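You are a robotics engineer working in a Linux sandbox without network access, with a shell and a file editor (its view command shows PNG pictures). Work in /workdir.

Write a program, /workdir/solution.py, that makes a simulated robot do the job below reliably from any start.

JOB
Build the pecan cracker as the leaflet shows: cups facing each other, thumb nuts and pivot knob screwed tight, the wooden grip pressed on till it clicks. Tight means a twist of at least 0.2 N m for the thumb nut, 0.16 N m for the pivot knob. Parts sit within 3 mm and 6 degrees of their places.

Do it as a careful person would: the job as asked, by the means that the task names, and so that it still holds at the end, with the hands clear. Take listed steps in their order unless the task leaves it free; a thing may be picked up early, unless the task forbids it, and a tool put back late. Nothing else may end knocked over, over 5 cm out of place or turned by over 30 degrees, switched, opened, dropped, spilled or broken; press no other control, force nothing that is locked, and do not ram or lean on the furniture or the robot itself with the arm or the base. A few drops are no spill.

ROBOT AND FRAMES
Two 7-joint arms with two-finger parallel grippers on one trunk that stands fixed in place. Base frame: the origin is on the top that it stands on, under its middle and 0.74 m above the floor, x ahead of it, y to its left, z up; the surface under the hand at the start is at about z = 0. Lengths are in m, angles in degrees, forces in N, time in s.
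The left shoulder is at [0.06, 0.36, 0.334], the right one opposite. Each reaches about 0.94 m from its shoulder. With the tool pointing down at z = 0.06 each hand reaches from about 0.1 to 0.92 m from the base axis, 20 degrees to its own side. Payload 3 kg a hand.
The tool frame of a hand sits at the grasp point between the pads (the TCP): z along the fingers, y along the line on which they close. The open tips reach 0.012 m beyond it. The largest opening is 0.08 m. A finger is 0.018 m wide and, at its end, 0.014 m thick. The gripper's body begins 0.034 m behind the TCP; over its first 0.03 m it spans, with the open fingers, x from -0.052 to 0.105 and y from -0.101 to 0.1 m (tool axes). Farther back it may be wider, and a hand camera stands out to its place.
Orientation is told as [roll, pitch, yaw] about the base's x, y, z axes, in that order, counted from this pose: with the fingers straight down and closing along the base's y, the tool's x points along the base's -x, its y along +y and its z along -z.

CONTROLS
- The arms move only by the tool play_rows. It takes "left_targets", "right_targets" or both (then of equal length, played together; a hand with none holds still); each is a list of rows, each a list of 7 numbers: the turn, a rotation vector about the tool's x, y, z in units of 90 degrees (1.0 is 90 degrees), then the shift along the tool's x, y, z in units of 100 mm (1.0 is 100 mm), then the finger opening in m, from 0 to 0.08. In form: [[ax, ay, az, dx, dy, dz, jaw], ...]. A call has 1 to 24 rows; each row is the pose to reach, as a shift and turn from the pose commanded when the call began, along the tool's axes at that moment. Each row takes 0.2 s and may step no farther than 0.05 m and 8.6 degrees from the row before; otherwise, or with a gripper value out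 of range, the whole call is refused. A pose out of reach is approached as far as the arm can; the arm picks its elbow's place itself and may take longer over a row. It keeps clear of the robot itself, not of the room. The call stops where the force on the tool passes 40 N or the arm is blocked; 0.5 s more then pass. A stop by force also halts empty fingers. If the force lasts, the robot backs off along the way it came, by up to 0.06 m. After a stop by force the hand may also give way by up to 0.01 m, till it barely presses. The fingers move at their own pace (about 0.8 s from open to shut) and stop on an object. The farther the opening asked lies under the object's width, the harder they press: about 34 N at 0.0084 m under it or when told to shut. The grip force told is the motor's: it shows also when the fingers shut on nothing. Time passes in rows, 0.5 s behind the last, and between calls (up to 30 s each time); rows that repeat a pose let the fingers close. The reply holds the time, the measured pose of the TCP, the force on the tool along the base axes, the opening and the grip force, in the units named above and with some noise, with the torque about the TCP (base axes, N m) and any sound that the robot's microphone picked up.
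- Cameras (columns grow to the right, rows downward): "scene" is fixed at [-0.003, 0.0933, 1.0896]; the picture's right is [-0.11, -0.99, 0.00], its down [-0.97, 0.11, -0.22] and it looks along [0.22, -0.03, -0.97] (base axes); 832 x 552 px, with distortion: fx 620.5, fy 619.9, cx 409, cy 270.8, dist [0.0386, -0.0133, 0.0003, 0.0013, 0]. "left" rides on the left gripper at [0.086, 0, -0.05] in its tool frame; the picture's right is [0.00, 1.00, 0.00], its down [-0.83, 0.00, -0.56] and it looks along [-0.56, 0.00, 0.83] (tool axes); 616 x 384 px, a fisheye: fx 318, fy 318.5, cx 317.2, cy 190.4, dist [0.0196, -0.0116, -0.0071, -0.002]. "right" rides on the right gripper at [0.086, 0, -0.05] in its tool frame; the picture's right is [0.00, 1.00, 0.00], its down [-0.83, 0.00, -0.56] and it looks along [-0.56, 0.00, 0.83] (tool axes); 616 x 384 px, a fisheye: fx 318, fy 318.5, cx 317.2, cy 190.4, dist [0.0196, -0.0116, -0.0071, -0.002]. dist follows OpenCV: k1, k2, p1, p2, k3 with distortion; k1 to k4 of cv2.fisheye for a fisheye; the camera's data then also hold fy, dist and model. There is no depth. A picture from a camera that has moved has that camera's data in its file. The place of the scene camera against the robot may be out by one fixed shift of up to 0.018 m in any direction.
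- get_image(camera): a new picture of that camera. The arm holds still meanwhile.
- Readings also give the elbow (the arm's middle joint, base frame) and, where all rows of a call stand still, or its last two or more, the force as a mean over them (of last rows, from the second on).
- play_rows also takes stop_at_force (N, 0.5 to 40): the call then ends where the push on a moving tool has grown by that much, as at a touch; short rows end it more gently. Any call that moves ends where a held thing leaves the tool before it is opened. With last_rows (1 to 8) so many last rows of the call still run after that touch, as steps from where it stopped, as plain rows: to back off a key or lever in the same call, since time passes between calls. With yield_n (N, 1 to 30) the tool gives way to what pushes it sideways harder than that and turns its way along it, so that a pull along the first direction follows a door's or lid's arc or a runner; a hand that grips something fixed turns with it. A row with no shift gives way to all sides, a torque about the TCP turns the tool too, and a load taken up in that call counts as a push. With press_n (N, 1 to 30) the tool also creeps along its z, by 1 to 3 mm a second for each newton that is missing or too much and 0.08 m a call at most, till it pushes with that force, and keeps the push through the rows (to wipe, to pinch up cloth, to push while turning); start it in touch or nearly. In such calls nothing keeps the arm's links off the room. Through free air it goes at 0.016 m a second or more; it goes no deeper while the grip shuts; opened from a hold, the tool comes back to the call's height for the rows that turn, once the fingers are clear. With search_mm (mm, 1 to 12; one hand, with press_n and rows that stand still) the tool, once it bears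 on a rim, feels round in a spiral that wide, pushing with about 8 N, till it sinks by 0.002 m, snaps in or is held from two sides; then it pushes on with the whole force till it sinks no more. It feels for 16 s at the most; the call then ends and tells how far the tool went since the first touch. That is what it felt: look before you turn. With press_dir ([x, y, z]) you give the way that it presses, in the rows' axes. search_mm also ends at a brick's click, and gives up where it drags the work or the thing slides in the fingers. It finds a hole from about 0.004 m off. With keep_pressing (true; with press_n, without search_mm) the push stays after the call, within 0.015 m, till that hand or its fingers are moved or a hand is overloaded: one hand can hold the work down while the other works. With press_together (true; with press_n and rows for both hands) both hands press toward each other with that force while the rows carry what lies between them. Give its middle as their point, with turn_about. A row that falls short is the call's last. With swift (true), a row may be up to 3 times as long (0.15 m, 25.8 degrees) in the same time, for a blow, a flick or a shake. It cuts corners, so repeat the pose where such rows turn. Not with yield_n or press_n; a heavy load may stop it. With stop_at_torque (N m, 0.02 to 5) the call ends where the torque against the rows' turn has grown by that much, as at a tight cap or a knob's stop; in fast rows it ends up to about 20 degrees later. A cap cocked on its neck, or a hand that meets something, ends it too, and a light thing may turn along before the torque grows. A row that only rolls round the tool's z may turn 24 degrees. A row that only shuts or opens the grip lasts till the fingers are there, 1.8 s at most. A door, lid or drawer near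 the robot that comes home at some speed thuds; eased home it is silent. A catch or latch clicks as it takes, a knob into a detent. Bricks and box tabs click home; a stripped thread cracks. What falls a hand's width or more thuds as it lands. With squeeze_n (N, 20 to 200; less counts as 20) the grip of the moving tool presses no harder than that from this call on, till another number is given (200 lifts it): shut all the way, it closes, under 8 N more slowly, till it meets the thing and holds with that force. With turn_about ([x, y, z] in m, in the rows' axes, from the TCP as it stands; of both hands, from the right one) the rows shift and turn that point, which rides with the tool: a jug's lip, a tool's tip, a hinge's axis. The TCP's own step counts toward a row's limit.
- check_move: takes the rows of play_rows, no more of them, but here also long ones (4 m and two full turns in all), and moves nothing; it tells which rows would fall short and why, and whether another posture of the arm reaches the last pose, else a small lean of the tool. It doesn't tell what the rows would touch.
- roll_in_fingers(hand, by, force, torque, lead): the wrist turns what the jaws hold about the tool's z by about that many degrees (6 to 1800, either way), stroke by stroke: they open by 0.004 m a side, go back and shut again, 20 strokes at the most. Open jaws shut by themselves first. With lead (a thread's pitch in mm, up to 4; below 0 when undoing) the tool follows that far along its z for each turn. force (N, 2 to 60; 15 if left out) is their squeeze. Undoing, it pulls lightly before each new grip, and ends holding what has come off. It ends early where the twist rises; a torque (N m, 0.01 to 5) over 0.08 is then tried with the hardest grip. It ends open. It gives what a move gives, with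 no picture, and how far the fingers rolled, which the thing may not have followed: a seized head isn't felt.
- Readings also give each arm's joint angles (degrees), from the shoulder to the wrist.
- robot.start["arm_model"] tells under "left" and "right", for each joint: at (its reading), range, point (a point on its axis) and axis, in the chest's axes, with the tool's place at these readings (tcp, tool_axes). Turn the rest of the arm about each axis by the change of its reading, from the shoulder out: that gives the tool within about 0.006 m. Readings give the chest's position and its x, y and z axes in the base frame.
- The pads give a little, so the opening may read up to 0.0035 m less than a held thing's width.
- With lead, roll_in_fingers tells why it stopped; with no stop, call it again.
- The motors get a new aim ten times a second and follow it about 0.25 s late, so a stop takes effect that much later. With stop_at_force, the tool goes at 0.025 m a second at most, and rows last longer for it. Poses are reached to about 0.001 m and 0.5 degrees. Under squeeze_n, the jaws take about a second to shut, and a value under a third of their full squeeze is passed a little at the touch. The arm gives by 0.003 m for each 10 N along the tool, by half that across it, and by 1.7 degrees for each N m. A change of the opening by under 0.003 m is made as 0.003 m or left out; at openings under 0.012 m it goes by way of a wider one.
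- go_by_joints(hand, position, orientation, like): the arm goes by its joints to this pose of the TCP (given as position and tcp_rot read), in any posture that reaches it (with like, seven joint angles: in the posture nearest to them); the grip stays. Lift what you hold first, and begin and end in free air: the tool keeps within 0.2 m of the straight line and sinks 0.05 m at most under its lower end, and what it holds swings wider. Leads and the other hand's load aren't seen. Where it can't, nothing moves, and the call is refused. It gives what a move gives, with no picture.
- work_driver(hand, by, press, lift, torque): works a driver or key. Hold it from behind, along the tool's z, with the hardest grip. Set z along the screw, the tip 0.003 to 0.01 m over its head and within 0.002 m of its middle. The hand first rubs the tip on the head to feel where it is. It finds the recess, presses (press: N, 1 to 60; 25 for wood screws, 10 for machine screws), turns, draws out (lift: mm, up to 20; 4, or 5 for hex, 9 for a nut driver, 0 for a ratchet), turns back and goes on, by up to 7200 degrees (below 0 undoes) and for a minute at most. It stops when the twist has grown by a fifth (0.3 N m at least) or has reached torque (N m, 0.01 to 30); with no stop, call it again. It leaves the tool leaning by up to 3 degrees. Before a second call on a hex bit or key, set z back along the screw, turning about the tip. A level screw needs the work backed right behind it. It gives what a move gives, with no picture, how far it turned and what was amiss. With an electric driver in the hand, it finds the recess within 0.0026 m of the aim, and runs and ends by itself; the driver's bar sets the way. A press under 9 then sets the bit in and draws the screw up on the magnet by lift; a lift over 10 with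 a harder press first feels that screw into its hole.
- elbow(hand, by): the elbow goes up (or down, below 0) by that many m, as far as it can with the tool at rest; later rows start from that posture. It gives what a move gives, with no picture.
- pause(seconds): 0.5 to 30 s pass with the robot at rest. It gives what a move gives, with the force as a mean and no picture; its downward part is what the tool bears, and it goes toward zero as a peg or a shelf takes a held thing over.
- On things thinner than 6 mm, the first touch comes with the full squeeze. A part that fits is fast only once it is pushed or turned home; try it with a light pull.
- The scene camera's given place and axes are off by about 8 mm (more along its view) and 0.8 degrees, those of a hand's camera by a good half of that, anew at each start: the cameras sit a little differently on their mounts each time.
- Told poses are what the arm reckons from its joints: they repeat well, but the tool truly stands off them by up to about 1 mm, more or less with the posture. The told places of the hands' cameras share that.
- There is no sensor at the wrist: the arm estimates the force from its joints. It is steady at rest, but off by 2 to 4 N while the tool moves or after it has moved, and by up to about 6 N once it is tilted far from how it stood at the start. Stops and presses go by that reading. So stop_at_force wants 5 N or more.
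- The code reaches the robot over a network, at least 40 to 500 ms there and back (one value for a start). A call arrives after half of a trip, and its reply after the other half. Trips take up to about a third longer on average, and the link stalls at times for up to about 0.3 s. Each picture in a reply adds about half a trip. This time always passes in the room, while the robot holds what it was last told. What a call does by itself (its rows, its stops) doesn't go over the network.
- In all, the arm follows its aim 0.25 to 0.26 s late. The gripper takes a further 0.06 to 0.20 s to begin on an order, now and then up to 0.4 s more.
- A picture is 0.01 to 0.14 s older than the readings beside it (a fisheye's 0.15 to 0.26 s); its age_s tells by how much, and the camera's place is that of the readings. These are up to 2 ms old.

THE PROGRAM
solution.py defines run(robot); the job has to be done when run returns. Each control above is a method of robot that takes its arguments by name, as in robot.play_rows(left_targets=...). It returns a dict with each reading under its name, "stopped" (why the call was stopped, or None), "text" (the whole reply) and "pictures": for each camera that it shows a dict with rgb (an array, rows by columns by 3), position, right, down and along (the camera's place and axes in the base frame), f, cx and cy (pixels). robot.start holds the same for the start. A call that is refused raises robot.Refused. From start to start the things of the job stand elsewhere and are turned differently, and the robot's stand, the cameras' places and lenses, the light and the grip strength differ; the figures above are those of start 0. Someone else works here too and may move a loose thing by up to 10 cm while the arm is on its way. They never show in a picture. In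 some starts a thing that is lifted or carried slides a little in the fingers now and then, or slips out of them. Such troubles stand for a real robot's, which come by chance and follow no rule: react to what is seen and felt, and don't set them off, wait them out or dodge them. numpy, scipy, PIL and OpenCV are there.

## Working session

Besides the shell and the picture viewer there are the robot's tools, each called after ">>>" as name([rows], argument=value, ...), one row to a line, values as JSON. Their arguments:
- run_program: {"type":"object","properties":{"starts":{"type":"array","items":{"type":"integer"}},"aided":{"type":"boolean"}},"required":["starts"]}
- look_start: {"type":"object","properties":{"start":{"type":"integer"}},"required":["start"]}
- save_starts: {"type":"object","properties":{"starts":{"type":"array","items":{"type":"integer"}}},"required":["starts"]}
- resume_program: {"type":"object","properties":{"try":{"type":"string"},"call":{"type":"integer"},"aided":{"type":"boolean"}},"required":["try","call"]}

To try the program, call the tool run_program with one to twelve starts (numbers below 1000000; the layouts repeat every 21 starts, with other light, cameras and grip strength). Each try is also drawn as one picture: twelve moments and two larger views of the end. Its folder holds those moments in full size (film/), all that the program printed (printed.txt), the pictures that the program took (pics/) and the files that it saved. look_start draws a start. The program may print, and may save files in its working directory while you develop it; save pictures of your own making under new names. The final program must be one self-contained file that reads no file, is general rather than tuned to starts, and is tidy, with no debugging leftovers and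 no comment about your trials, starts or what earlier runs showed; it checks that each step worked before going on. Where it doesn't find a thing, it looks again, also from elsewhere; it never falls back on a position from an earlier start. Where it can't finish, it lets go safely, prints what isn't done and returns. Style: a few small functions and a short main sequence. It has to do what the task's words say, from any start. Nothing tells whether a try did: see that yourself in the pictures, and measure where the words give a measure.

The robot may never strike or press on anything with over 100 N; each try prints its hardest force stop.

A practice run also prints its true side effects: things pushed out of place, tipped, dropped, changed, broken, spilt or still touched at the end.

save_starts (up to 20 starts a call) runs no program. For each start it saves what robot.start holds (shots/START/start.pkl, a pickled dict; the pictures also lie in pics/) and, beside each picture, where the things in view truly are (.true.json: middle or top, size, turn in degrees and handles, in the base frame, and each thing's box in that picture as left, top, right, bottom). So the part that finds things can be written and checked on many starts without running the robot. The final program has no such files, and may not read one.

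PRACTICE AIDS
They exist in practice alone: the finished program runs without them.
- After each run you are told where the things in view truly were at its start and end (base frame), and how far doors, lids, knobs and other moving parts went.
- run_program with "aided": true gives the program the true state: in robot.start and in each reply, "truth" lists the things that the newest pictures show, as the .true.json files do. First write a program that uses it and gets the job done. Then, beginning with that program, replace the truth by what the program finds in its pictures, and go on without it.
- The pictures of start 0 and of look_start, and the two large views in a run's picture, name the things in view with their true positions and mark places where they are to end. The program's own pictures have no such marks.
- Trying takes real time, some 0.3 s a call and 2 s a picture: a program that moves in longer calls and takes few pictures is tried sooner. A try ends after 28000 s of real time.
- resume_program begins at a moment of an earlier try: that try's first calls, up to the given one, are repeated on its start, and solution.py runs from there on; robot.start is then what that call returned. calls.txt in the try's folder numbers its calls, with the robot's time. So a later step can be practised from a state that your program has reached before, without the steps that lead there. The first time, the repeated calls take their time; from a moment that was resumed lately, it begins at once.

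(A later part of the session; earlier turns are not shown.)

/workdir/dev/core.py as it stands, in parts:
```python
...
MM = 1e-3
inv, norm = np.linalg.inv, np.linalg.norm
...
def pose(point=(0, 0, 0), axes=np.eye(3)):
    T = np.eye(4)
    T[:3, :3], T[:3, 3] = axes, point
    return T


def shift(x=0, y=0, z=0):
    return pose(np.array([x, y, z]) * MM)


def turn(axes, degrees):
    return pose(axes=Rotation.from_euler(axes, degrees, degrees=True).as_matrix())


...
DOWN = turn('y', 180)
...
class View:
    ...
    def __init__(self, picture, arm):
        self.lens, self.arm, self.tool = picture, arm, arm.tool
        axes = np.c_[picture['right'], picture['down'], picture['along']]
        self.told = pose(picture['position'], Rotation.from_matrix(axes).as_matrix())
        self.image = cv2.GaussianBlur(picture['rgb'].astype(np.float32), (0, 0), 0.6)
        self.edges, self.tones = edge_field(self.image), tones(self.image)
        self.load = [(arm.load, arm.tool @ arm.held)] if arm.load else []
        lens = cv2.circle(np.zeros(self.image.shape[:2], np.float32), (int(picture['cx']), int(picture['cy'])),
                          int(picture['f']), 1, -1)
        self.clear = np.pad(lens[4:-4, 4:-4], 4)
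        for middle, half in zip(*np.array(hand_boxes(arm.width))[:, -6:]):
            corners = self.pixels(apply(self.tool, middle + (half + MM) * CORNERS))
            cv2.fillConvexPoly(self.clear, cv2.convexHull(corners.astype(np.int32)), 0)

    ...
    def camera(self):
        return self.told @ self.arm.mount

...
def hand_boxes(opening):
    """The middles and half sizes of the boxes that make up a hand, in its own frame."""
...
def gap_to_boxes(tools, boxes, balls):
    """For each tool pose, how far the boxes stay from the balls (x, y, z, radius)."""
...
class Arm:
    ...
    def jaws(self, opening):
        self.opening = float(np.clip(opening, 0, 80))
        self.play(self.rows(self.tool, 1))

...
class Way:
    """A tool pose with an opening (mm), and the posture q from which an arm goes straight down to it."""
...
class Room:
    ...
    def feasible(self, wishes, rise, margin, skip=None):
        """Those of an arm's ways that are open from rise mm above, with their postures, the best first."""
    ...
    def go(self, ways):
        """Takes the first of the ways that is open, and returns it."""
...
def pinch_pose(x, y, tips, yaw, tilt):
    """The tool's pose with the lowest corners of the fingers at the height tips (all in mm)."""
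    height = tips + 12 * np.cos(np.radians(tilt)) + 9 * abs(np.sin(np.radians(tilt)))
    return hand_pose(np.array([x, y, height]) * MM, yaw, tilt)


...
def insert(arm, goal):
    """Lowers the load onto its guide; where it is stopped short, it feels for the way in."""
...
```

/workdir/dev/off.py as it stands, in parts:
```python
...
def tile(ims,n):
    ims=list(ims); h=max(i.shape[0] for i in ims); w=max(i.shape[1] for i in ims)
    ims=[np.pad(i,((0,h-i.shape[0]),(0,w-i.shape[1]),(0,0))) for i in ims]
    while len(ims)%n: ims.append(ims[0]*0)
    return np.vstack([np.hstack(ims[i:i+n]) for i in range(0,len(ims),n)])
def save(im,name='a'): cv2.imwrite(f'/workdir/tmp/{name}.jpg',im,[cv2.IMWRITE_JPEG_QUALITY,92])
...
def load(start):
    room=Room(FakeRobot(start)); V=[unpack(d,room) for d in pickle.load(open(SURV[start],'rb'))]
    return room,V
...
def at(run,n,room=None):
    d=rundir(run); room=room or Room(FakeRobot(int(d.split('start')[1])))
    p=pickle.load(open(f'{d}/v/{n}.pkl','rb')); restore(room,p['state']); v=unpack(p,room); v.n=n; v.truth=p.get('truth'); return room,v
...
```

```bash
cd /workdir && grep -n "install thumb\|install spacer" runs/032_start112/log.txt; awk '/install thumb/{c++} c>=2' runs/032_start112/log.txt | grep -v "^    >.*play_rows.*x\[0. 0. 0.\]" | head -75 | cut -c1-260
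```

```text
461:# 356 install thumb nut
603:# 464 install thumb nut
755:# 580 install thumb nut
875:# 676 install spacer
# 464 install thumb nut
   direct_ways thumb nut 0 [] 0.1s
   rough_ways thumb nut 2 [('l', 17.3, 43), ('l', 18.3, 34)] 7.5s
   blocker thumb nut None
   drag_ways thumb nut 0 [] 3.0s
# 464 pick thumb nut
    > 465 927s l go_by_joints   @ [304.7 299.9  83. ] [-5.8, 26.3, -31.2] w31.7 F [2.5, 0.4, 0.4] T -0.16 [20, -1, -5, 164, -3, 44, -13] head pan, tilt: [5.3, 64.6]
    > 466 928s l go_by_joints   @ [177.6 392.3  85.1] [0.2, 53.6, 0.3] w31.7 F [2.7, 0.8, 1.1] T -0.23 [-6, 2, -2, 169, -7, 62, -1] head pan, tilt: [5.3, 64.6]
    look 469 left
   fit thumb nut [469] (4, 4, 0.5) -> 0.73 moved [ 0.5  0.2 -0.1] [ 0. -0.  0.]
    > 470 933s l play_rows 2x[-6.8 -0.1  3.8] {'stop_at_force': 8} @ [178.3 392.4  77.5] [0.2, 53.8, -0.2] w42.7 F [1.7, 0.9, 1.6] T 0.06 [-5, 5, -2, 169, -7, 60, -1] head pan, tilt: [5.3, 64.6]
    > 471 937s l play_rows 15x[-46.2  -0.3  33.7] {'stop_at_force': 8} @ [178.9 391.6  20.7] [-0.4, 53.9, -0.3] w42.7 F [2.0, 0.0, 1.2] T 0.09 [-5, 20, -2, 165, -7, 49, 0] head pan, tilt: [5.3, 64.6]
    look 473 left
   fit thumb nut [469, 473] (1.5, 1.5, 0.5) -> 0.82 moved [ 0.1 -0.2 -0.4] [0. 0. 0.]
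    > 474 940s l play_rows 1x[-0.4  0.5  0.9] {'stop_at_force': 8} @ [178.9 391.6  19.6] [-0.4, 53.9, -0.3] w42.7 F [2.0, 0.4, 1.7] T 0.19 [-5, 20, -2, 165, -7, 49, 0] head pan, tilt: [5.3, 64.6]
    > 475 942s l play_rows 1x[0.5 0.5 0.1] {'stop_at_force': 8} @ [177.8 392.4  19.6] [0.5, 54.4, 0.4] w42.7 F [1.5, 0.3, 1.2] T 0.11 [-5, 20, -2, 164, -7, 49, 0] head pan, tilt: [5.3, 64.6]
    > 476 943s l play_rows 1x[-0.1 -0.3 -0.7] {'stop_at_force': 8} @ [178.6 392.4  20.6] [-0.4, 53.8, -0.3] w42.7 F [1.1, -0.1, 0.9] T -0.17 [-5, 20, -2, 165, -7, 49, 0] head pan, tilt: [5.3, 64.6]
    > 477 944s l play_rows 1x[-0.5 -0.3  0.5] {'stop_at_force': 8} @ [178.7 392.3  19.5] [0.6, 53.9, 0.4] w42.7 F [1.9, 0.2, 0.7] T 0.02 [-5, 20, -2, 165, -7, 49, 0] head pan, tilt: [5.3, 64.6]
    look 480 left
   fit thumb nut [480] (0.3, 0.5, 0.2) -> 0.81 moved [-0.3  0.2 -0.1] [-0. -0.  0.]
    > 481 950s l play_rows 4x[ 52.5   0.3 -38.3]  @ [178.  391.8  84.4] [0.5, 53.9, 0.4] w23.9 F [1.6, 0.3, 1.1] T 0.06 [-5, 3, -2, 169, -7, 62, -1] head pan, tilt: [5.3, 64.6]
# 481 set_aside left
   spare_ways left 4 [('l', 2.8, 34), ('l', 2.9, 34), ('l', 3.5, 34)] 4.3s
    > 482 956s l go_by_joints   @ [339.  428.9  85.9] [3.6, 53.7, 18.5] w23.9 F [1.8, 1.0, -0.4] T 0.04 [-14, 19, 0, 139, 0, 76, 3] head pan, tilt: [5.3, 64.6]
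    > 483 958s l go_by_joints   @ [470.3 486.   85.3] [0.5, 53.7, 30.4] w23.9 F [1.7, 0.2, 0.4] T -0.02 [-22, 36, 1, 109, 7, 89, 6] head pan, tilt: [5.3, 64.6]
    look 485 left
# 485 check_hold left
   fit thumb nut [485] (0.2, 0.2, 0.2) -> 0.79 moved [ 0.1 -0.   0.2] [ 0.  0. -0.]
   fit thumb nut [485] (3, 0.4, 3) -> 0.80 moved [-0.2 -0.1  0.7] [ 0. -0. -0.]
   fit thumb nut [485] (3, 0.4, 3) -> 0.80 moved [-0.2 -0.1  0.6] [ 0.  -0.2 -0. ]
   fit thumb nut [485] (6, 0.4, 6) -> 0.80 moved [-0.1 -0.1  0.7] [ 0.  -1.3 -0. ]
    > 486 963s l play_rows 9x[-28.6  -0.4  20.5] {'stop_at_force': 8} @ [470.9 486.2  49.5] [0.9, 54.1, 30.6] w23.9 F [2.5, -1.2, 1.0] T -0.17 [-22, 40, 1, 107, 7, 86, 6] head pan, tilt: [5.3, 64.6]
    > 487 967s l play_rows 16x[-25.3  -0.4  18.8] {'stop_at_force': 8} @ [470.4 485.9  19.5] [0.6, 53.8, 30.9] w23.9 F [1.1, -0.9, 5.1] T -0.28 [-22, 44, 1, 106, 7, 83, 6] head pan, tilt: [5.3, 64.6]
# 487 let_go left
    > 488 968s l play_rows 1x[ 0.8  0.  -0.5]  @ [470.5 485.9  19.5] [0.5, 53.7, 30.8] w23.9 F [1.8, -0.7, 1.8] T -0.27 [-22, 44, 1, 106, 7, 83, 6] head pan, tilt: [5.3, 64.6]
    > 489 970s l play_rows 1x[-0.  0.  0.]  @ [470.5 485.9  19.5] [0.5, 53.7, 30.8] w34.9 F [2.0, -0.6, 1.7] T -0.27 [-22, 44, 1, 106, 7, 83, 6] head pan, tilt: [5.3, 64.6]
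    > 490 972s l play_rows 9x[ 52.4   0.3 -38.5]  @ [469.9 485.7  84.7] [0.5, 53.7, 30.8] w34.9 F [1.1, 1.0, 0.2] T -0.27 [-22, 36, 1, 109, 7, 89, 6] head pan, tilt: [5.3, 64.6]
   direct_ways thumb nut 36 [('l', 2.1, 44), ('l', 2.1, 44), ('l', 2.1, 44)] 0.5s
# 490 pick thumb nut
    > 491 978s l go_by_joints   @ [469.2 490.1  63.3] [-29.4, 21.5, -29.9] w34.9 F [1.8, -0.1, 1.1] T 0.08 [-20, 27, 1, 124, 5, 65, -47] head pan, tilt: [5.3, 64.6]
    > 492 980s l go_by_joints   @ [467.6 489.6  62.5] [-17.3, -4.1, -79.0] w34.9 F [2.1, 0.5, 1.1] T -0.08 [-19, 19, 1, 138, 2, 41, -100] head pan, tilt: [5.3, 64.6]
    > 493 983s l go_by_joints   @ [460.2 479.9  79.8] [0.1, -0.1, -136.0] w34.9 F [1.0, 0.6, -0.7] T 0.0 [-18, 10, 1, 152, 0, 17, -153] head pan, tilt: [5.3, 64.6]
    > 494 984s l play_rows 1x[-0.  0.  0.]  @ [460.3 479.9  79.8] [0.1, -0.2, -135.9] w43.9 F [0.9, 0.6, -0.7] T 0.01 [-18, 10, 1, 152, 0, 17, -152] head pan, tilt: [5.3, 64.6]
    look 496 left
   fit thumb nut [496] (4, 4, 0.5) -> 0.82 moved [-0.6 -1.  -0.2] [ 0. -0.  0.]
    > 497 988s l play_rows 3x[-1.2  0.   8. ] {'stop_at_force': 8} @ [458.8 478.8  71.9] [-0.3, 0.2, -135.9] w43.9 F [0.2, 0.2, 0.4] T 0.13 [-17, 12, 0, 153, -2, 16, -151] head pan, tilt: [5.3, 64.6]
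    > 498 992s l play_rows 15x[ 0.4  0.6 57.1] {'stop_at_force': 8} @ [460.1 479.7  14.8] [0.1, -0.1, -136.4] w43.9 F [0.6, 1.2, 1.3] T 0.0 [-18, 23, 1, 150, -2, 7, -152] head pan, tilt: [5.3, 64.6]
    look 500 left
   fit thumb nut [496, 500] (1.5, 1.5, 0.5) -> 0.86 moved [ 0.3 -0.2  0.5] [ 0. -0.  0.]
    > 501 995s l play_rows 1x[-0.8  0.4 -0.4] {'stop_at_force': 8} @ [460.2 478.5  15.1] [0.1, -0.1, -135.9] w43.9 F [1.2, 1.6, 0.4] T 0.06 [-18, 23, 1, 150, -2, 7, -151] head pan, tilt: [5.3, 64.6]
    > 502 996s l play_rows 1x[-0. -0.  0.]  @ [459.6 478.5  15.2] [0.1, -0.1, -135.9] w25.0 F [0.2, 1.3, 0.0] T -0.01 [-18, 23, 1, 150, -2, 7, -151] head pan, tilt: [5.3, 64.6]
    look 504 left
   fit thumb nut [504] (0.3, 0.5, 0.2) -> 0.87 moved [0.  0.6 0.1] [0. 0. 0.]
    > 505 1000s l play_rows 4x[ -0.1   0.1 -65. ]  @ [459.1 478.2  80.3] [0.1, 0.0, -135.9] w25.0 F [-0.1, 1.9, -1.6] T -0.15 [-20, 10, 3, 153, -1, 17, -152] head pan, tilt: [5.3, 64.6]
# 505 aim left
    > 506 1004s l go_by_joints   @ [459.5 478.3 200.4] [0.2, 0.0, -135.9] w25.0 F [1.2, 1.8, -0.5] T -0.12 [-20, -10, 3, 152, 1, 38, -153] head pan, tilt: [5.3, 64.6]
    > 507 1008s l go_by_joints   @ [486.1 251.1 162.7] [-0.2, -0.3, -53.0] w24.7 F [1.4, 1.0, 0.0] T 0.03 [-3, -1, 18, 149, 1, 32, -40] head pan, tilt: [5.3, 64.6]
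    > 508 1011s l go_by_joints   @ [383.3  36.5 120.5] [0.0, -0.2, 29.8] w24.7 F [1.6, 2.4, -0.7] T 0.04 [44, 8, 1, 146, 0, 26, 75] head pan, tilt: [5.3, 64.6]
    look 510 left
# 510 check_hold left
   fit thumb nut [510] (0.2, 0.2, 0.2) -> 0.68 moved [ 0.  -0.   0.1] [-0.  0. -0.]
   fit thumb nut [510] (3, 0.4, 3) -> 0.82 moved [-0.  -0.6  0.4] [-0.  0. -0.]
   fit thumb nut [510] (3, 0.4, 3) -> 0.83 moved [ 0.8 -0.5 -0.1] [-0.   0.5 -0. ]
   fit thumb nut [510] (6, 0.4, 6) -> 0.83 moved [ 1.3 -0.5 -0.4] [-0.   0.7 -0. ]
   fit base [510] (1.5, 1.5, 0.7) -> 0.71 moved [0.2 0.  0.5] [ 0.  -0.   0.1]
    > 511 1016s l play_rows 9x[ 0.1  0.3 24.8] {'stop_at_force': 8} @ [383.2  36.5  95.8] [0.0, -0.2, 30.3] w24.7 F [1.1, 1.2, 0.0] T 0.06 [44, 12, 0, 146, -1, 22, 76] head pan, tilt: [5.3, 64.6]
    look 513 left
# 513 check_hold left
   fit thumb nut [513] (0.2, 0.2, 0.2) -> 0.83 moved [-0.1 -0.1 -0.1] [0. 0. 0.]
   fit thumb nut [513] (3, 0.4, 3) -> 0.83 moved [-0.1 -0.1 -0.1] [0. 0. 0.]
   fit thumb nut [513] (3, 0.4, 3) -> 0.83 moved [ 0.2 -0.1 -0.3] [0.  0.2 0. ]
   fit thumb nut [513] (6, 0.4, 6) -> 0.83 moved [ 0.4 -0.1 -0.4] [0.  0.3 0. ]
   fit base [510, 513] (1.5, 1.5, 0.7) -> 0.69 moved [-0.1  0.2 -0. ] [-0. -0. -0.]
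    > 514 1020s l play_rows 1x[-0.1  0.5  2.5] {'stop_at_force': 8} @ [383.4  36.7  93.3] [-0.1, -0.2, 29.7] w24.7 F [0.1, 0.7, -0.5] T 0.11 [44, 12, 1, 146, -1, 22, 75] head pan, tilt: [5.3, 64.6]
    > 515 1021s l play_rows 1x[ 0.2  0.6 -0.1] {'stop_at_force': 8} @ [382.3  37.7  92.8] [0.7, 0.1, 30.3] w24.7 F [0.4, 1.1, -1.3] T 0.04 [44, 12, 1, 145, -1, 23, 76] head pan, tilt: [5.3, 64.6]
```

```bash
cd /workdir && cat > tmp/q.py <<'E'
import sys; sys.path.insert(0,'dev')
from off import *
ims=[]
for f in ['runs/031_start112/pics/%d_left.png'%n for n in (505,509,520,524)]:
    j=json.load(open(f[:-4]+'.json')); print(f,j['position'],j['along'])
    im=cv2.imread(f)[::-1,::-1].copy(); cv2.putText(im,f.split('/')[-1],(5,20),0,.6,(0,0,255),2); ims.append(im)
for n in (473,480):
    room,v=at('032_start112',n); print(v.camera[:3,3],v.lens['position'],v.lens['along']); im=v.lens['rgb'][::-1,::-1,::-1].copy(); cv2.putText(im,'032 %d'%n,(5,20),0,.6,(0,0,255),2); ims.append(im)
save(tile(ims,2),'b')
E
python3 tmp/q.py
```

```text
runs/031_start112/pics/505_left.png [0.1681, 0.3916, 0.1848] [-0.3396, 0.0029, -0.9406]
runs/031_start112/pics/509_left.png [0.1681, 0.3914, 0.1201] [-0.3394, 0.0028, -0.9406]
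runs/031_start112/pics/520_left.png [0.2616, 0.3917, 0.24] [-0.1053, 0.0024, -0.9944]
runs/031_start112/pics/524_left.png [0.1827, 0.4852, 0.2393] [-0.0155, -0.0983, -0.9951]
[0.17 0.39 0.11] [0.17 0.39 0.12] [-0.34 -0.   -0.94]
[0.17 0.39 0.11] [0.17 0.39 0.12] [-0.34  0.01 -0.94]
```

View /workdir/tmp/b.jpg

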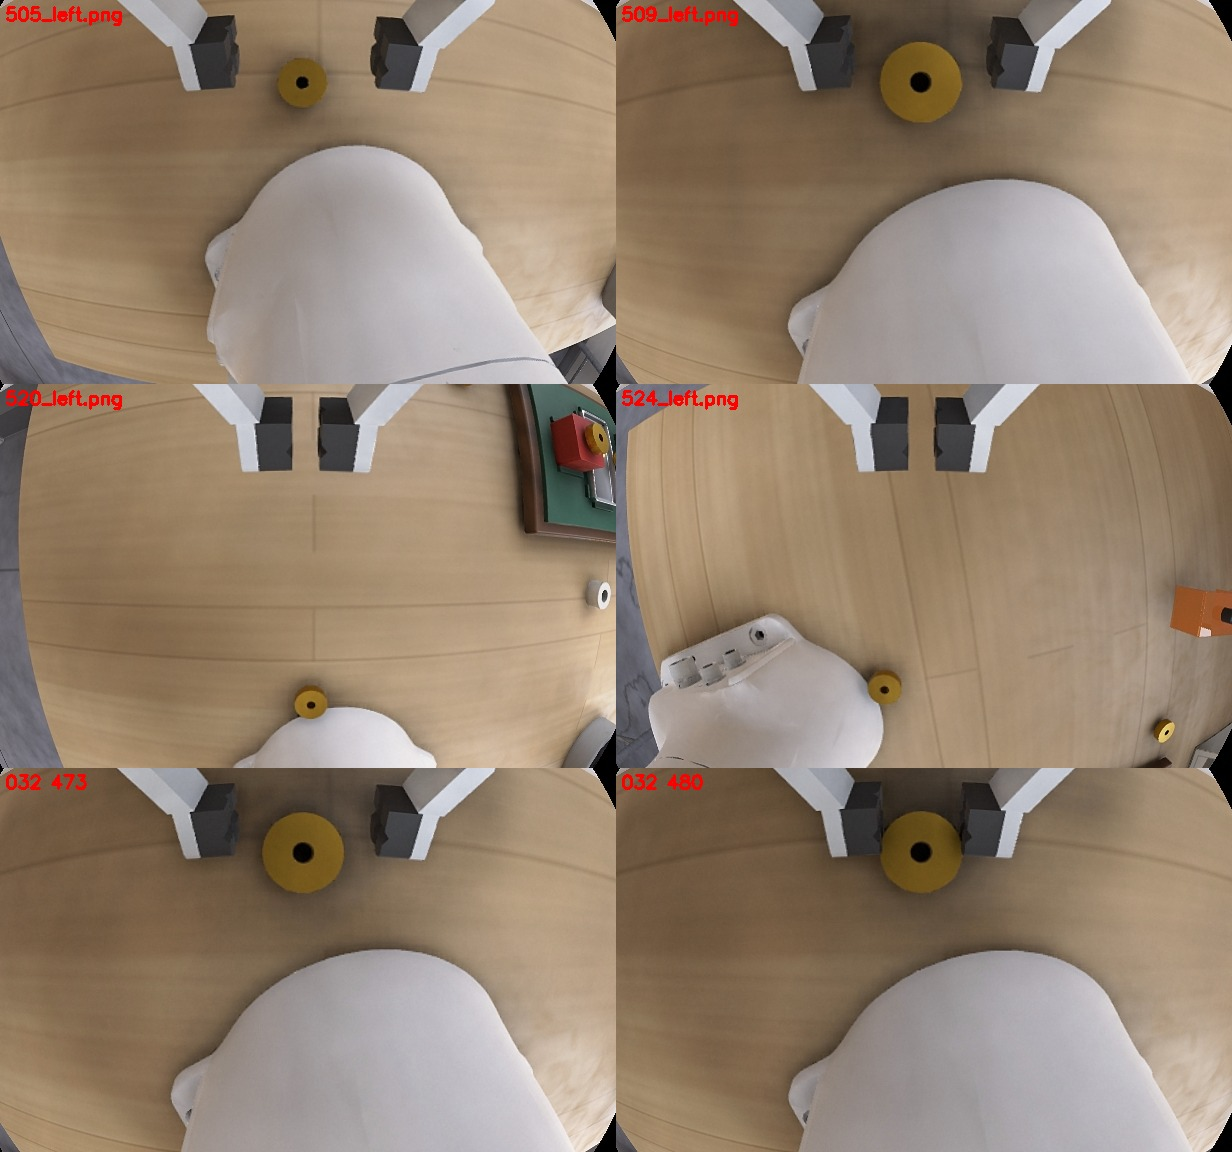

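```bash
cd /workdir && ls dev tmp | tr '\n' ' '; grep -l check_move dev/*.py; cat dev/build.py; grep -h -m3 check_move runs/*/log.txt runs/*/printed.txt 2>/dev/null | head -5 | cut -c1-600
```

```text
dev: ba0.py build.py cam0.py core.py crop.py e1.py e2.py e3.py e4.py ed.py geo.py lg.sh lib0.py map.py mb.py mb2.py mp.py mp2.py mp3.py mp4.py mr.py off.py rel.py show.py spy.py sum.sh t1.py t10.py t11.py t12.py t13.py t14.py t15.py t16.py t17.py t18.py t19.py t2.py t20.py t21.py t22.py t23.py t24.py t25.py t26.py t27.py t28.py t29.py t3.py t30.py t31.py t32.py t33.py t34.py t4.py t5.py t6.py t7.py t8.py t9.py tri.py x1.py x2.py x3.py x4.py x7.py x_drop.py xall.py  tmp: a.jpg a.png b.jpg b.png b0.pkl b1.pkl cal.pkl cases0.pkl cases1.pkl d1.txt d2.txt dry1.txt dry2.txt e1.py e2.py e3.py e4.py final_v1.py fix.pkl handa.pkl handb.pkl m0.jpg m1.jpg q.py src_027 src_028 t5.txt t5a.txt t5b.txt dev/x1.py
import sys,glob,os
src='\n\n'.join(open(f).read() for f in sorted(glob.glob('/workdir/src/*.py')))
open('/workdir/dev/core.py','w').write(src)
extra=''
for f in sys.argv[1:]:
    if f.endswith('.py'): extra+='\n\n'+open(f).read()
    elif f.endswith('.pkl'): extra+='\n\nRESUME=%r\n'%open(f,'rb').read()
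if sys.argv[1:]: open('/workdir/solution.py','w').write(src+extra)
print(len(src.splitlines()),'lines')
  > check_move 0.1 s ['every row is in reach']
```

```bash
cd /workdir && cat > dev/x8.py <<'E'
def run(robot):
    s=robot.start
    tool=pose(np.array(s['left_position']))@turn('xyz',s['left_tcp_rot'])@DOWN
    def row(G,op):
        w=inv(tool)@G
        return [*(Rotation.from_matrix(w[:3,:3]).as_rotvec(degrees=True)/90).tolist(),*(w[:3,3]*10).tolist(),op]
    out=open('log.txt','w')
    for op in (0.043,0.032):
      for yaw in (-15,0,10,20,30):
        for tilt in (45,50,54):
            ahead=turn('z',yaw)[:3,0]
            A=np.arange(22,-1,-1.)
            G=[pose(a*MM*ahead)@pinch_pose(166,392,2,yaw,tilt) for a in A]
            r=robot.check_move(left_targets=[row(pose(.03*ahead)@G[0],op)]+[row(g,op) for g in G])
            print(op,yaw,tilt,r['text'][:420],file=out)
E
python3 dev/build.py dev/x8.py
```

```text
1863 lines
```

>>> resume_program(try="032_start112", call=469)

```text
start 112: the program ran to its end; ended at 946 s after 30 calls; force stops 0; side effects: none; picture: runs/033_start112/film.png
truly, at the start (base frame, m): cracker base middle [0.355, 0.05, 0.038], turned -90.0 degrees; shell pan middle [0.221, 0.276, 0.006], turned 135.0 degrees; anvil block middle [0.582, 0.312, 0.016], turned 23.0 degrees; ram bar middle [0.341, -0.256, 0.017], turned 173.0 degrees; keeper plate middle [0.042, -0.121, 0.004], turned 42.0 degrees; pivot spacer middle [0.219, 0.082, 0.01], turned 155.0 degrees; cracker lever middle [0.344, -0.173, 0.013], turned 89.0 degrees; toggle link middle [0.271, -0.398, 0.004], turned -27.0 degrees; shell guard middle [0.458, 0.381, 0.029], turned -104.0 degrees; thumb nut middle [0.333, 0.43, 0.007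], turned -36.0 degrees; thumb nut middle [0.414, 0.252, 0.007], turned -10.0 degrees; pivot knob middle [0.188, -0.059, 0.008], turned -63.0 degrees; lever grip middle [0.195, -0.276, 0.014], turned -123.0 degrees; leaflet middle [0.583, -0.04, 0.133], turned -94.0 degrees
truly, at the end (base frame, m): cracker base middle [0.355, 0.05, 0.038], turned -90.0 degrees; shell pan middle [0.354, 0.104, 0.033], turned -90.0 degrees; anvil block middle [0.355, 0.148, 0.043], turned -89.0 degrees; ram bar middle [0.355, 0.036, 0.056], turned -91.0 degrees; keeper plate middle [0.355, 0.037, 0.062], turned 90.0 degrees; pivot spacer middle [0.219, 0.082, 0.01], turned 155.0 degrees; cracker lever middle [0.344, -0.173, 0.013], turned 89.0 degrees; toggle link middle [0.271, -0.398, 0.004], turned -27.0 degrees; shell guard middle [0.458, 0.381, 0.029], turned -104.0 degrees; thumb nut middle [0.355, 0.154, 0.066], turned 135.0 degrees; thumb nut middle [0.166, 0.392, 0.007], turned 158.0 degrees; thumb nut middle [0.414, 0.252, 0.007], turned -10.0 degrees; pivot knob middle [0.188, -0.059, 0.008], turned -63.0 degrees; lever grip middle [0.195, -0.276, 0.014], turned -123.0 degrees
```

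```bash
cd /workdir && ls runs | tail -1; cat runs/033*/log.txt | cut -c1-330 | head -34
```

```text
033_start112
0.043 -15 45 left hand would fall short: row 2, 3, 4, 5, 6, 7, 8, 9, 10, 11, 12, 13, 14, 15, 16, 17, 18, 19, 20, 21, 22, 23, 24 (row 2: the arm would meet the robot's body; short by 0.006 m and 0.0 degrees; no clear posture reaches the last pose from here; it does with the tool turned by [-4.0, 12.0, 7.0] degrees about the base 
0.043 -15 50 left hand would fall short: row 9, 10, 11, 12, 13, 14, 15, 16, 17, 18, 19, 20, 21, 22, 23, 24 (row 9: the arm would meet the robot's body; short by 0.003 m and 0.0 degrees; no clear posture reaches the last pose from here; it does with the tool turned by [-4.0, 12.0, 8.0] degrees about the base axes)
0.043 -15 54 left hand would fall short: row 17, 18, 19, 20, 21, 22, 23, 24 (row 17: the arm would meet the robot's body; short by 0.004 m and 0.0 degrees; no clear posture reaches the last pose from here; it does with the tool turned by [-9.0, 2.0, 12.0] degrees about the base axes)
0.043 0 45 left hand would fall short: row 2, 3, 4, 5, 6, 7, 8, 9, 10, 11, 12, 13, 14, 15, 16, 17, 18, 19, 20, 21, 22, 23, 24 (row 2: the arm would meet the robot's body; short by 0.004 m and 0.0 degrees; no clear posture reaches the last pose from here; it does with the tool turned by [0.0, 15.0, 0.0] degrees about the base axe
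0.043 0 50 left hand would fall short: row 12, 13, 14, 15, 16, 17, 18, 19, 20, 21, 22, 23, 24 (row 12: the arm would meet the robot's body; short by 0.004 m and 0.0 degrees; no clear posture reaches the last pose from here; it does with the tool turned by [-7.0, 11.0, 8.0] degrees about the base axes)
0.043 0 54 left hand would fall short: row 19, 20, 21, 22, 23, 24 (row 19: the arm would meet the robot's body; short by 0.003 m and 0.0 degrees; no clear posture reaches the last pose from here; it does with the tool turned by [-6.0, 11.0, 9.0] degrees about the base axes)
0.043 10 45 left hand would fall short: row 4, 5, 6, 7, 8, 9, 10, 11, 12, 13, 14, 15, 16, 17, 18, 19, 20, 21, 22, 23, 24 (row 4: the arm would meet the robot's body; short by 0.003 m and 0.0 degrees; no clear posture reaches the last pose from here; it does with the tool turned by [-3.0, 15.0, 0.0] degrees about the base axes)
0.043 10 50 left hand would fall short: row 13, 14, 15, 16, 17, 18, 19, 20, 21, 22, 23, 24 (row 13: the arm would meet the robot's body; short by 0.003 m and 0.0 degrees; no clear posture reaches the last pose from here; it does with the tool turned by [-9.0, 9.0, 8.0] degrees about the base axes)
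0.043 10 54 left hand would fall short: row 21, 22, 23, 24 (row 21: the arm would meet the robot's body; short by 0.004 m and 0.0 degrees; no clear posture reaches the last pose from here; it does with the tool turned by [-8.0, 9.0, 9.0] degrees about the base axes)
0.043 20 45 left hand would fall short: row 6, 7, 8, 9, 10, 11, 12, 13, 14, 15, 16, 17, 18, 19, 20, 21, 22, 23, 24 (row 6: the arm would meet the robot's body; short by 0.003 m and 0.0 degrees; no clear posture reaches the last pose from here; it does with the tool turned by [-5.0, 14.0, 0.0] degrees about the base axes)
0.043 20 50 left hand would fall short: row 15, 16, 17, 18, 19, 20, 21, 22, 23, 24 (row 15: the arm would meet the robot's body; short by 0.004 m and 0.0 degrees; no clear posture reaches the last pose from here; it does with the tool turned by [-10.0, 8.0, 8.0] degrees about the base axes)
0.043 20 54 left hand would fall short: row 22, 23, 24 (row 22: the arm would meet the robot's body; short by 0.003 m and 0.0 degrees; no clear posture reaches the last pose from here; it does with the tool turned by [-9.0, 8.0, 9.0] degrees about the base axes)
0.043 30 45 left hand would fall short: row 5, 6, 7, 8, 9, 10, 11, 12, 13, 14, 15, 16, 17, 18, 19, 20, 21, 22, 23, 24 (row 5: the arm would meet the robot's body; short by 0.004 m and 0.0 degrees; no clear posture reaches the last pose from here; it does with the tool turned by [-7.0, 13.0, 0.0] degrees about the base axes)
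0.043 30 50 left hand would fall short: row 14, 15, 16, 17, 18, 19, 20, 21, 22, 23, 24 (row 14: the arm would meet the robot's body; short by 0.004 m and 0.0 degrees; no clear posture reaches the last pose from here; it does with the tool turned by [-11.0, 6.0, 8.0] degrees about the base axes)
0.043 30 54 left hand would fall short: row 21, 22, 23, 24 (row 21: the arm would meet the robot's body; short by 0.003 m and 0.0 degrees; no clear posture reaches the last pose from here; it does with the tool turned by [-11.0, 6.0, 9.0] degrees about the base axes)
0.032 -15 45 left hand would fall short: row 2, 3, 4, 5, 6, 7, 8, 9, 10, 11, 12, 13, 14, 15, 16, 17, 18, 19, 20, 21, 22, 23, 24 (row 2: the arm would meet the robot's body; short by 0.006 m and 0.0 degrees; no clear posture reaches the last pose from here; it does with the tool turned by [-4.0, 12.0, 7.0] degrees about the base 
0.032 -15 50 left hand would fall short: row 9, 10, 11, 12, 13, 14, 15, 16, 17, 18, 19, 20, 21, 22, 23, 24 (row 9: the arm would meet the robot's body; short by 0.003 m and 0.0 degrees; no clear posture reaches the last pose from here; it does with the tool turned by [-4.0, 12.0, 8.0] degrees about the base axes)
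0.032 -15 54 left hand would fall short: row 17, 18, 19, 20, 21, 22, 23, 24 (row 17: the arm would meet the robot's body; short by 0.004 m and 0.0 degrees; no clear posture reaches the last pose from here; it does with the tool turned by [-9.0, 2.0, 12.0] degrees about the base axes)
0.032 0 45 left hand would fall short: row 2, 3, 4, 5, 6, 7, 8, 9, 10, 11, 12, 13, 14, 15, 16, 17, 18, 19, 20, 21, 22, 23, 24 (row 2: the arm would meet the robot's body; short by 0.004 m and 0.0 degrees; no clear posture reaches the last pose from here; it does with the tool turned by [0.0, 15.0, 0.0] degrees about the base axe
0.032 0 50 left hand would fall short: row 12, 13, 14, 15, 16, 17, 18, 19, 20, 21, 22, 23, 24 (row 12: the arm would meet the robot's body; short by 0.004 m and 0.0 degrees; no clear posture reaches the last pose from here; it does with the tool turned by [-7.0, 11.0, 8.0] degrees about the base axes)
0.032 0 54 left hand would fall short: row 19, 20, 21, 22, 23, 24 (row 19: the arm would meet the robot's body; short by 0.003 m and 0.0 degrees; no clear posture reaches the last pose from here; it does with the tool turned by [-6.0, 11.0, 9.0] degrees about the base axes)
0.032 10 45 left hand would fall short: row 4, 5, 6, 7, 8, 9, 10, 11, 12, 13, 14, 15, 16, 17, 18, 19, 20, 21, 22, 23, 24 (row 4: the arm would meet the robot's body; short by 0.003 m and 0.0 degrees; no clear posture reaches the last pose from here; it does with the tool turned by [-3.0, 15.0, 0.0] degrees about the base axes)
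0.032 10 50 left hand would fall short: row 13, 14, 15, 16, 17, 18, 19, 20, 21, 22, 23, 24 (row 13: the arm would meet the robot's body; short by 0.003 m and 0.0 degrees; no clear posture reaches the last pose from here; it does with the tool turned by [-9.0, 9.0, 8.0] degrees about the base axes)
0.032 10 54 left hand would fall short: row 21, 22, 23, 24 (row 21: the arm would meet the robot's body; short by 0.004 m and 0.0 degrees; no clear posture reaches the last pose from here; it does with the tool turned by [-8.0, 9.0, 9.0] degrees about the base axes)
0.032 20 45 left hand would fall short: row 6, 7, 8, 9, 10, 11, 12, 13, 14, 15, 16, 17, 18, 19, 20, 21, 22, 23, 24 (row 6: the arm would meet the robot's body; short by 0.003 m and 0.0 degrees; no clear posture reaches the last pose from here; it does with the tool turned by [-5.0, 14.0, 0.0] degrees about the base axes)
0.032 20 50 left hand would fall short: row 15, 16, 17, 18, 19, 20, 21, 22, 23, 24 (row 15: the arm would meet the robot's body; short by 0.004 m and 0.0 degrees; no clear posture reaches the last pose from here; it does with the tool turned by [-10.0, 8.0, 8.0] degrees about the base axes)
0.032 20 54 left hand would fall short: row 22, 23, 24 (row 22: the arm would meet the robot's body; short by 0.003 m and 0.0 degrees; no clear posture reaches the last pose from here; it does with the tool turned by [-9.0, 8.0, 9.0] degrees about the base axes)
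0.032 30 45 left hand would fall short: row 5, 6, 7, 8, 9, 10, 11, 12, 13, 14, 15, 16, 17, 18, 19, 20, 21, 22, 23, 24 (row 5: the arm would meet the robot's body; short by 0.004 m and 0.0 degrees; no clear posture reaches the last pose from here; it does with the tool turned by [-7.0, 13.0, 0.0] degrees about the base axes)
0.032 30 50 left hand would fall short: row 14, 15, 16, 17, 18, 19, 20, 21, 22, 23, 24 (row 14: the arm would meet the robot's body; short by 0.004 m and 0.0 degrees; no clear posture reaches the last pose from here; it does with the tool turned by [-11.0, 6.0, 8.0] degrees about the base axes)
0.032 30 54 left hand would fall short: row 21, 22, 23, 24 (row 21: the arm would meet the robot's body; short by 0.003 m and 0.0 degrees; no clear posture reaches the last pose from here; it does with the tool turned by [-11.0, 6.0, 9.0] degrees about the base axes)
```

```bash
cd /workdir && cat src/a_geometry.py | sed -n 1,135p; ls runs/032_start112/v | grep state
```

```text
"""Builds the pecan cracker.

The hand cameras are calibrated on the cracker's base, and the parts are found by fitting their solid models to
the pictures. Each part is then fetched by whichever arm reaches it, fitted in the leaflet's order and checked.
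Models are written in mm; poses are 4 x 4 matrices in m.
"""
import copy
import itertools
from dataclasses import dataclass, field, replace

import cv2
import numpy as np
from scipy.spatial.distance import cdist
from scipy.spatial.transform import Rotation

MM = 1e-3
inv, norm = np.linalg.inv, np.linalg.norm


class Trouble(Exception):
    """A step did not work out; it may be tried again."""


class Slip(Trouble):
    """The load has left the fingers."""


# ---------------------------------------------------------------- geometry

def pose(point=(0, 0, 0), axes=np.eye(3)):
    T = np.eye(4)
    T[:3, :3], T[:3, 3] = axes, point
    return T


def shift(x=0, y=0, z=0):
    return pose(np.array([x, y, z]) * MM)


def turn(axes, degrees):
    return pose(axes=Rotation.from_euler(axes, degrees, degrees=True).as_matrix())


def nudge(v):
    """The pose of a small shift (m) and rotation vector (rad)."""
    return pose(v[:3], Rotation.from_rotvec(v[3:6]).as_matrix())


def apply(T, points):
    return np.asarray(points) @ T[:3, :3].T + T[:3, 3]


def unit(v):
    return v / (norm(v, axis=-1, keepdims=True) + 1e-12)


def angle(T):
    return np.degrees(Rotation.from_matrix(T[:3, :3]).magnitude())


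def between(a, b):
    """The angle between unit vectors."""
    return np.degrees(np.arccos(np.clip((a * b).sum(-1), -1, 1)))


def heading(T):
    return np.degrees(np.arctan2(T[1, 0] - T[0, 1], T[0, 0] + T[1, 1]))


UP = np.array([0, 0, 1.0])
DOWN = turn('y', 180)


def hand_pose(point, yaw=0, tilt=0):
    """A tool pose with the fingers down; a positive tilt leans the hand away from its camera."""
    return pose(point) @ turn('z', yaw) @ turn('y', tilt) @ DOWN


def circle(x, y, d):
    a = np.radians(np.arange(0, 360, 15))
    return np.c_[x + d / 2 * np.cos(a), y + d / 2 * np.sin(a)]


def rectangle(x, y, w, h, r=0):
    corners = np.array([(1, 1), (-1, 1), (-1, -1), (1, -1)])[:, None] * (w / 2 - r, h / 2 - r)
    a = np.radians(np.arange(4)[:, None] * 90 + np.linspace(0, 90, 5 if r else 1))
    return (corners + r * np.stack([np.cos(a), np.sin(a)], -1)).reshape(-1, 2) + (x, y)


def level(outline, z):
    return np.c_[outline, np.full(len(outline), z)] * MM


def box(x, y, w, h, z0, z1, r=0):
    """A solid is a stack of rings of corner points."""
    return np.stack([level(rectangle(x, y, w, h, r), z) for z in (z0, z1)])


def lathe(x, y, *profile):
    return np.stack([level(circle(x, y, d), z) for z, d in profile])


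def rod(x, y, d, z0, z1):
    return lathe(x, y, (z0, d), (z1, d))


def pin(x, y, d, z0, z1, chamfer, tip):
    return lathe(x, y, (z0, d), (z1 - chamfer, d), (z1, tip))


def face_normals(solid):
    """Outward normals by band and side, with the end faces as the first and the last band."""
    sides = unit(np.cross(np.roll(solid[:-1], -1, 1) - solid[:-1], solid[1:] - solid[:-1]))
    ends = [unit(np.cross(ring - ring[0], np.roll(ring, -1, 0) - ring[0]).sum(0)) for ring in solid[[0, -1]]]
    return np.concatenate([-ends[0] + 0 * sides[:1], sides, ends[1] + 0 * sides[:1]])


class Model:
    """Convex solids and the rims of their holes, with points sampled along all edges."""

    def __init__(self, solids, rims=(), spacing=2 * MM):
        self.solids, self.planes = solids, []
        self.corners = np.vstack([solid.reshape(-1, 3) for solid in solids])
        edges = []
        for number, solid in enumerate(solids):
            n = face_normals(solid)
            normals = np.vstack([n[0, :1], n[1:-1].reshape(-1, 3), n[-1, :1]])
            self.planes.append((normals, (solid.reshape(-1, 3) @ normals.T).max(0)))
            edges += [(solid, np.roll(solid, -1, 1), n[:-1], n[1:], number),
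                      (solid[:-1], solid[1:], np.roll(n[1:-1], 1, 1), n[1:-1], number)]
        for rim, normal in rims:
            n = 0 * rim + normal
            edges.append((rim, np.roll(rim, -1, 0), n, n, -1))
        a, b, n1, n2 = (np.concatenate([e[k].reshape(-1, 3) for e in edges]) for k in range(4))
        owner = np.concatenate([np.full(e[0].size // 3, e[4]) for e in edges])
state1047.pkl
state1053.pkl
state1102.pkl
state1108.pkl
state1141.pkl
state129.pkl
state193.pkl
state232.pkl
state269.pkl
state356.pkl
state464.pkl
state580.pkl
state676.pkl
state710.pkl
state732.pkl
state781.pkl
state819.pkl
state949.pkl
state955.pkl
state961.pkl
state991.pkl
```

```bash
cd /workdir && cat > dev/x8.py <<'E'
import re
def MAIN(room):
    G.depth=1
    rng=np.random.default_rng(5); out=[]; t0=time.time()
    while time.time()-t0<1100 and len(out)<330:
        arm=room.arms[len(out)//110%2]; foot=arm.sign if len(out)<220 else -arm.sign
        phi=rng.uniform(-125,125)
        if foot!=arm.sign: phi=-foot*rng.uniform(0,130)
        tilt=rng.choice([0,0,15,30,45,54,54,-15,-25]); op=rng.choice([10,43,43,70])
        yaw=rng.uniform(0,360) if tilt==0 else phi+rng.uniform(-55,55)+180*(tilt<0)
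        c=np.array([70,360*foot]); d=turn('z',phi)[:2,0]; R=np.arange(260,60,-2.)
        tools=np.array([pinch_pose(*(c+r*d),6,yaw,tilt) for r in R])
        gaps=gap_to_boxes(tools,hand_boxes(op),room.stand); k=np.argmax(gaps<0)
        if k<8 or k+16>len(R): continue
        ways=room.feasible([Way(arm,shift(z=45)@tools[k-7],op)],0,3)
        if not ways or ways[0].cost>6: continue
        try:
            room.tried=[]; room.go(ways); arm.jaws(op)
        except Trouble: continue
        rows=[]
        for g in tools[k-7:k+16]:
            w=inv(arm.tool)@g; rows.append([*(Rotation.from_matrix(w[:3,:3]).as_rotvec(degrees=True)/90).tolist(),*(w[:3,3]*10).tolist(),op*MM])
        text=arm.robot.r.check_move(**{arm.side+'_targets':rows})['text']
        out.append(dict(side=arm.side,foot=foot,phi=phi,yaw=yaw,tilt=tilt,op=op,tools=tools[k-7:k+16],R=R[k-7:k+16],q=arm.q,text=text))
        pickle.dump(out,open('probes.pkl','wb'))
E
python3 dev/build.py dev/spy.py dev/x8.py runs/032_start112/v/state1141.pkl; grep -c . runs/032_start112/calls.txt; grep -n "^# 1141" runs/032_start112/log.txt
```

```text
1863 lines
1143
1551:# 1141 true_up shell guard
1552:# 1141 leave 
```

>>> resume_program(try="032_start112", call=1141)

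```text
start 112: the program ran to its end; ended at 3911 s after 1026 calls; force stops 2, the hardest at 40 N; side effects: none; picture: runs/034_start112/film.png
truly, at the start (base frame, m): cracker base middle [0.355, 0.05, 0.038], turned -90.0 degrees; shell pan middle [0.221, 0.276, 0.006], turned 135.0 degrees; anvil block middle [0.582, 0.312, 0.016], turned 23.0 degrees; ram bar middle [0.341, -0.256, 0.017], turned 173.0 degrees; keeper plate middle [0.042, -0.121, 0.004], turned 42.0 degrees; pivot spacer middle [0.219, 0.082, 0.01], turned 155.0 degrees; cracker lever middle [0.344, -0.173, 0.013], turned 89.0 degrees; toggle link middle [0.271, -0.398, 0.004], turned -27.0 degrees; shell guard middle [0.458, 0.381, 0.029], turned -104.0 degrees; thumb nut middle [0.333, 0.43, 0.007], turned -36.0 degrees; thumb nut middle [0.414, 0.252, 0.007], turned -10.0 degrees; pivot knob middle [0.188, -0.059, 0.008], turned -63.0 degrees; lever grip middle [0.195, -0.276, 0.014], turned -123.0 degrees; leaflet middle [0.583, -0.04, 0.133], turned -94.0 degrees
truly, at the end (base frame, m): cracker base middle [0.353, 0.049, 0.038], turned -90.0 degrees; shell pan middle [0.353, 0.103, 0.033], turned -90.0 degrees; anvil block middle [0.354, 0.147, 0.043], turned -89.0 degrees; ram bar middle [0.354, 0.035, 0.056], turned -91.0 degrees; keeper plate middle [0.353, 0.037, 0.062], turned 90.0 degrees; pivot spacer middle [0.396, -0.061, 0.037], turned 96.0 degrees; cracker lever middle [0.242, -0.065, 0.039], turned 0.0 degrees; toggle link middle [0.22, -0.396, 0.004], turned -30.0 degrees; shell guard middle [0.354, 0.104, 0.06], turned -90.0 degrees; thumb nut middle [0.354, 0.153, 0.066], turned 135.0 degrees; thumb nut middle [0.476, 0.21, 0.007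], turned -101.0 degrees; thumb nut middle [0.325, 0.036, 0.073], turned 54.0 degrees; pivot knob middle [0.395, -0.061, 0.065], turned 48.0 degrees; lever grip middle [0.095, 0.08, 0.013], turned 174.0 degrees; leaflet middle [0.583, -0.04, 0.133], turned -94.0 degrees
```

```bash
cd /workdir && cat > dev/t35.py <<'E'
from off import *
import re
P=[p for f in glob.glob('/workdir/runs/03[4-9]*/probes.pkl') for p in pickle.load(open(f,'rb'))]
good=[]
from collections import Counter
C=Counter()
for p in P:
    m=re.search(r'\(row (\d+): ([^;]*); short by ([\d.]+) m',p['text'])
    if not m: C[p['text'][:40]]+=1; p['limit']=None; continue
    C[m[2]]+=1; row,by=int(m[1]),float(m[3])*1e3
    p['row'],p['by'],p['why']=row,by,m[2]; p['limit']=p['R'][row-1]+by; p['slack']=p['R'][7]+1-p['limit']
if __name__=='__main__':
    print(len(P),C)
    for t in (-25,-15,0,15,30,45,54):
        S=[p for p in P if p['tilt']==t]
        print(t,' '.join('%+d:%s'%(p['phi']*p['foot'],'>30' if p['limit'] is None else '%.0f%s'%(p['slack'],'' if 'body' in p['why'] else '?')) for p in sorted(S,key=lambda p:p['phi']*p['foot'])))
E
cd dev; python3 t35.py; tail -5 ../runs/034*/log.txt | cut -c1-200
```

```text
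224 Counter({"the arm would meet the robot's body": 133, 'every row is in reach': 91})
-25 
-15 
0 
15 -11:-3 -6:-3
30 -59:1 -55:2
45 -76:>30 -55:17 -47:8 -46:21 -43:23 -42:2 -29:6 -16:21 +25:4 +28:>30 +40:>30 +40:6 +42:17 +44:14 +48:16 +49:26 +53:14 +59:18 +66:25 +71:27 +80:23 +85:20 +86:21 +86:20 +88:>30 +88:23 +92:>30 +96:>30 +102:>30 +105:22 +108:>30 +113:22 +115:>30 +115:25 +120:28 +122:>30 +122:>30 +123:>30 +124:>30
54 -75:26 -73:26 -71:28 -70:>30 -68:24 -66:>30 -65:27 -65:23 -64:21 -64:27 -61:25 -61:27 -60:25 -58:>30 -57:23 -56:22 -55:>30 -55:19 -52:>30 -50:26 -49:>30 -49:>30 -47:26 -45:>30 -45:18 -44:10 -43:21 -43:24 -41:17 -41:22 -40:22 -39:>30 -35:24 -35:20 -34:19 -33:19 -32:>30 -31:0 -29:4 -26:5 -23:24 -22:8 -21:25 -20:9 -20:14 -19:4 -18:0 -17:21 -17:14 -15:-1 -12:15 -11:11 -10:14 -9:10 -9:3 -6:-2 -5:12 -4:-2 -3:9 -3:12 -3:7 -2:0 -2:1 +0:15 +1:21 +3:2 +3:1 +6:19 +7:1 +8:4 +9:4 +9:13 +9:10 +10:18 +10:25 +11:1 +15:14 +16:9 +17:10 +20:8 +21:1 +21:25 +24:10 +25:16 +26:13 +28:23 +28:13 +30:17 +30:15 +32:23 +32:>30 +33:>30 +34:20 +35:26 +35:>30 +36:11 +36:22 +36:>30 +37:25 +38:>30 +38:18 +38:19 +38:18 +38:21 +43:>30 +43:>30 +44:>30 +45:26 +46:28 +46:>30 +48:>30 +49:>30 +49:22 +49:>30 +51:>30 +51:>30 +52:>30 +53:>30 +54:>30 +55:25 +56:>30 +57:>30 +57:>30 +57:>30 +58:>30 +58:>30 +60:>30 +61:>30 +61:>30 +62:>30 +63:>30 +64:>30 +64:27 +66:>30 +66:>30 +67:>30 +67:>30 +71:>30 +73:>30 +73:>30 +76:>30 +77:>30 +78:>30 +79:>30 +79:22 +80:>30 +83:24 +88:>30 +89:>30 +89:>30 +89:>30 +91:>30 +92:23 +94:>30 +95:25 +97:>30 +98:25 +98:25 +98:>30 +100:27 +101:>30 +102:>30 +104:>30 +104:>30 +104:>30 +107:>30 +108:>30 +108:>30 +110:>30 +112:>30 +113:>30 +117:>30 +119:>30 +119:>30 +119:>30 +120:>30 +120:>30 +121:>30 +122:27 +123:>30 +123:27
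lever [-0.5  0.7 -0. ] [ 0.  -0.1  0.5]
pivot knob [ 0.1 -0.3  0.6] [ 0.1 -0.2  0.3]
toggle link [-0.7  0.4  0.9] [ 0.  -0.1  0.1]
grip [-0.5  0.1  0.7] [   0.1    0.1 -149.9]
shell guard [-1.   0.1  0.3] [  0.    0.1 179.9]
```

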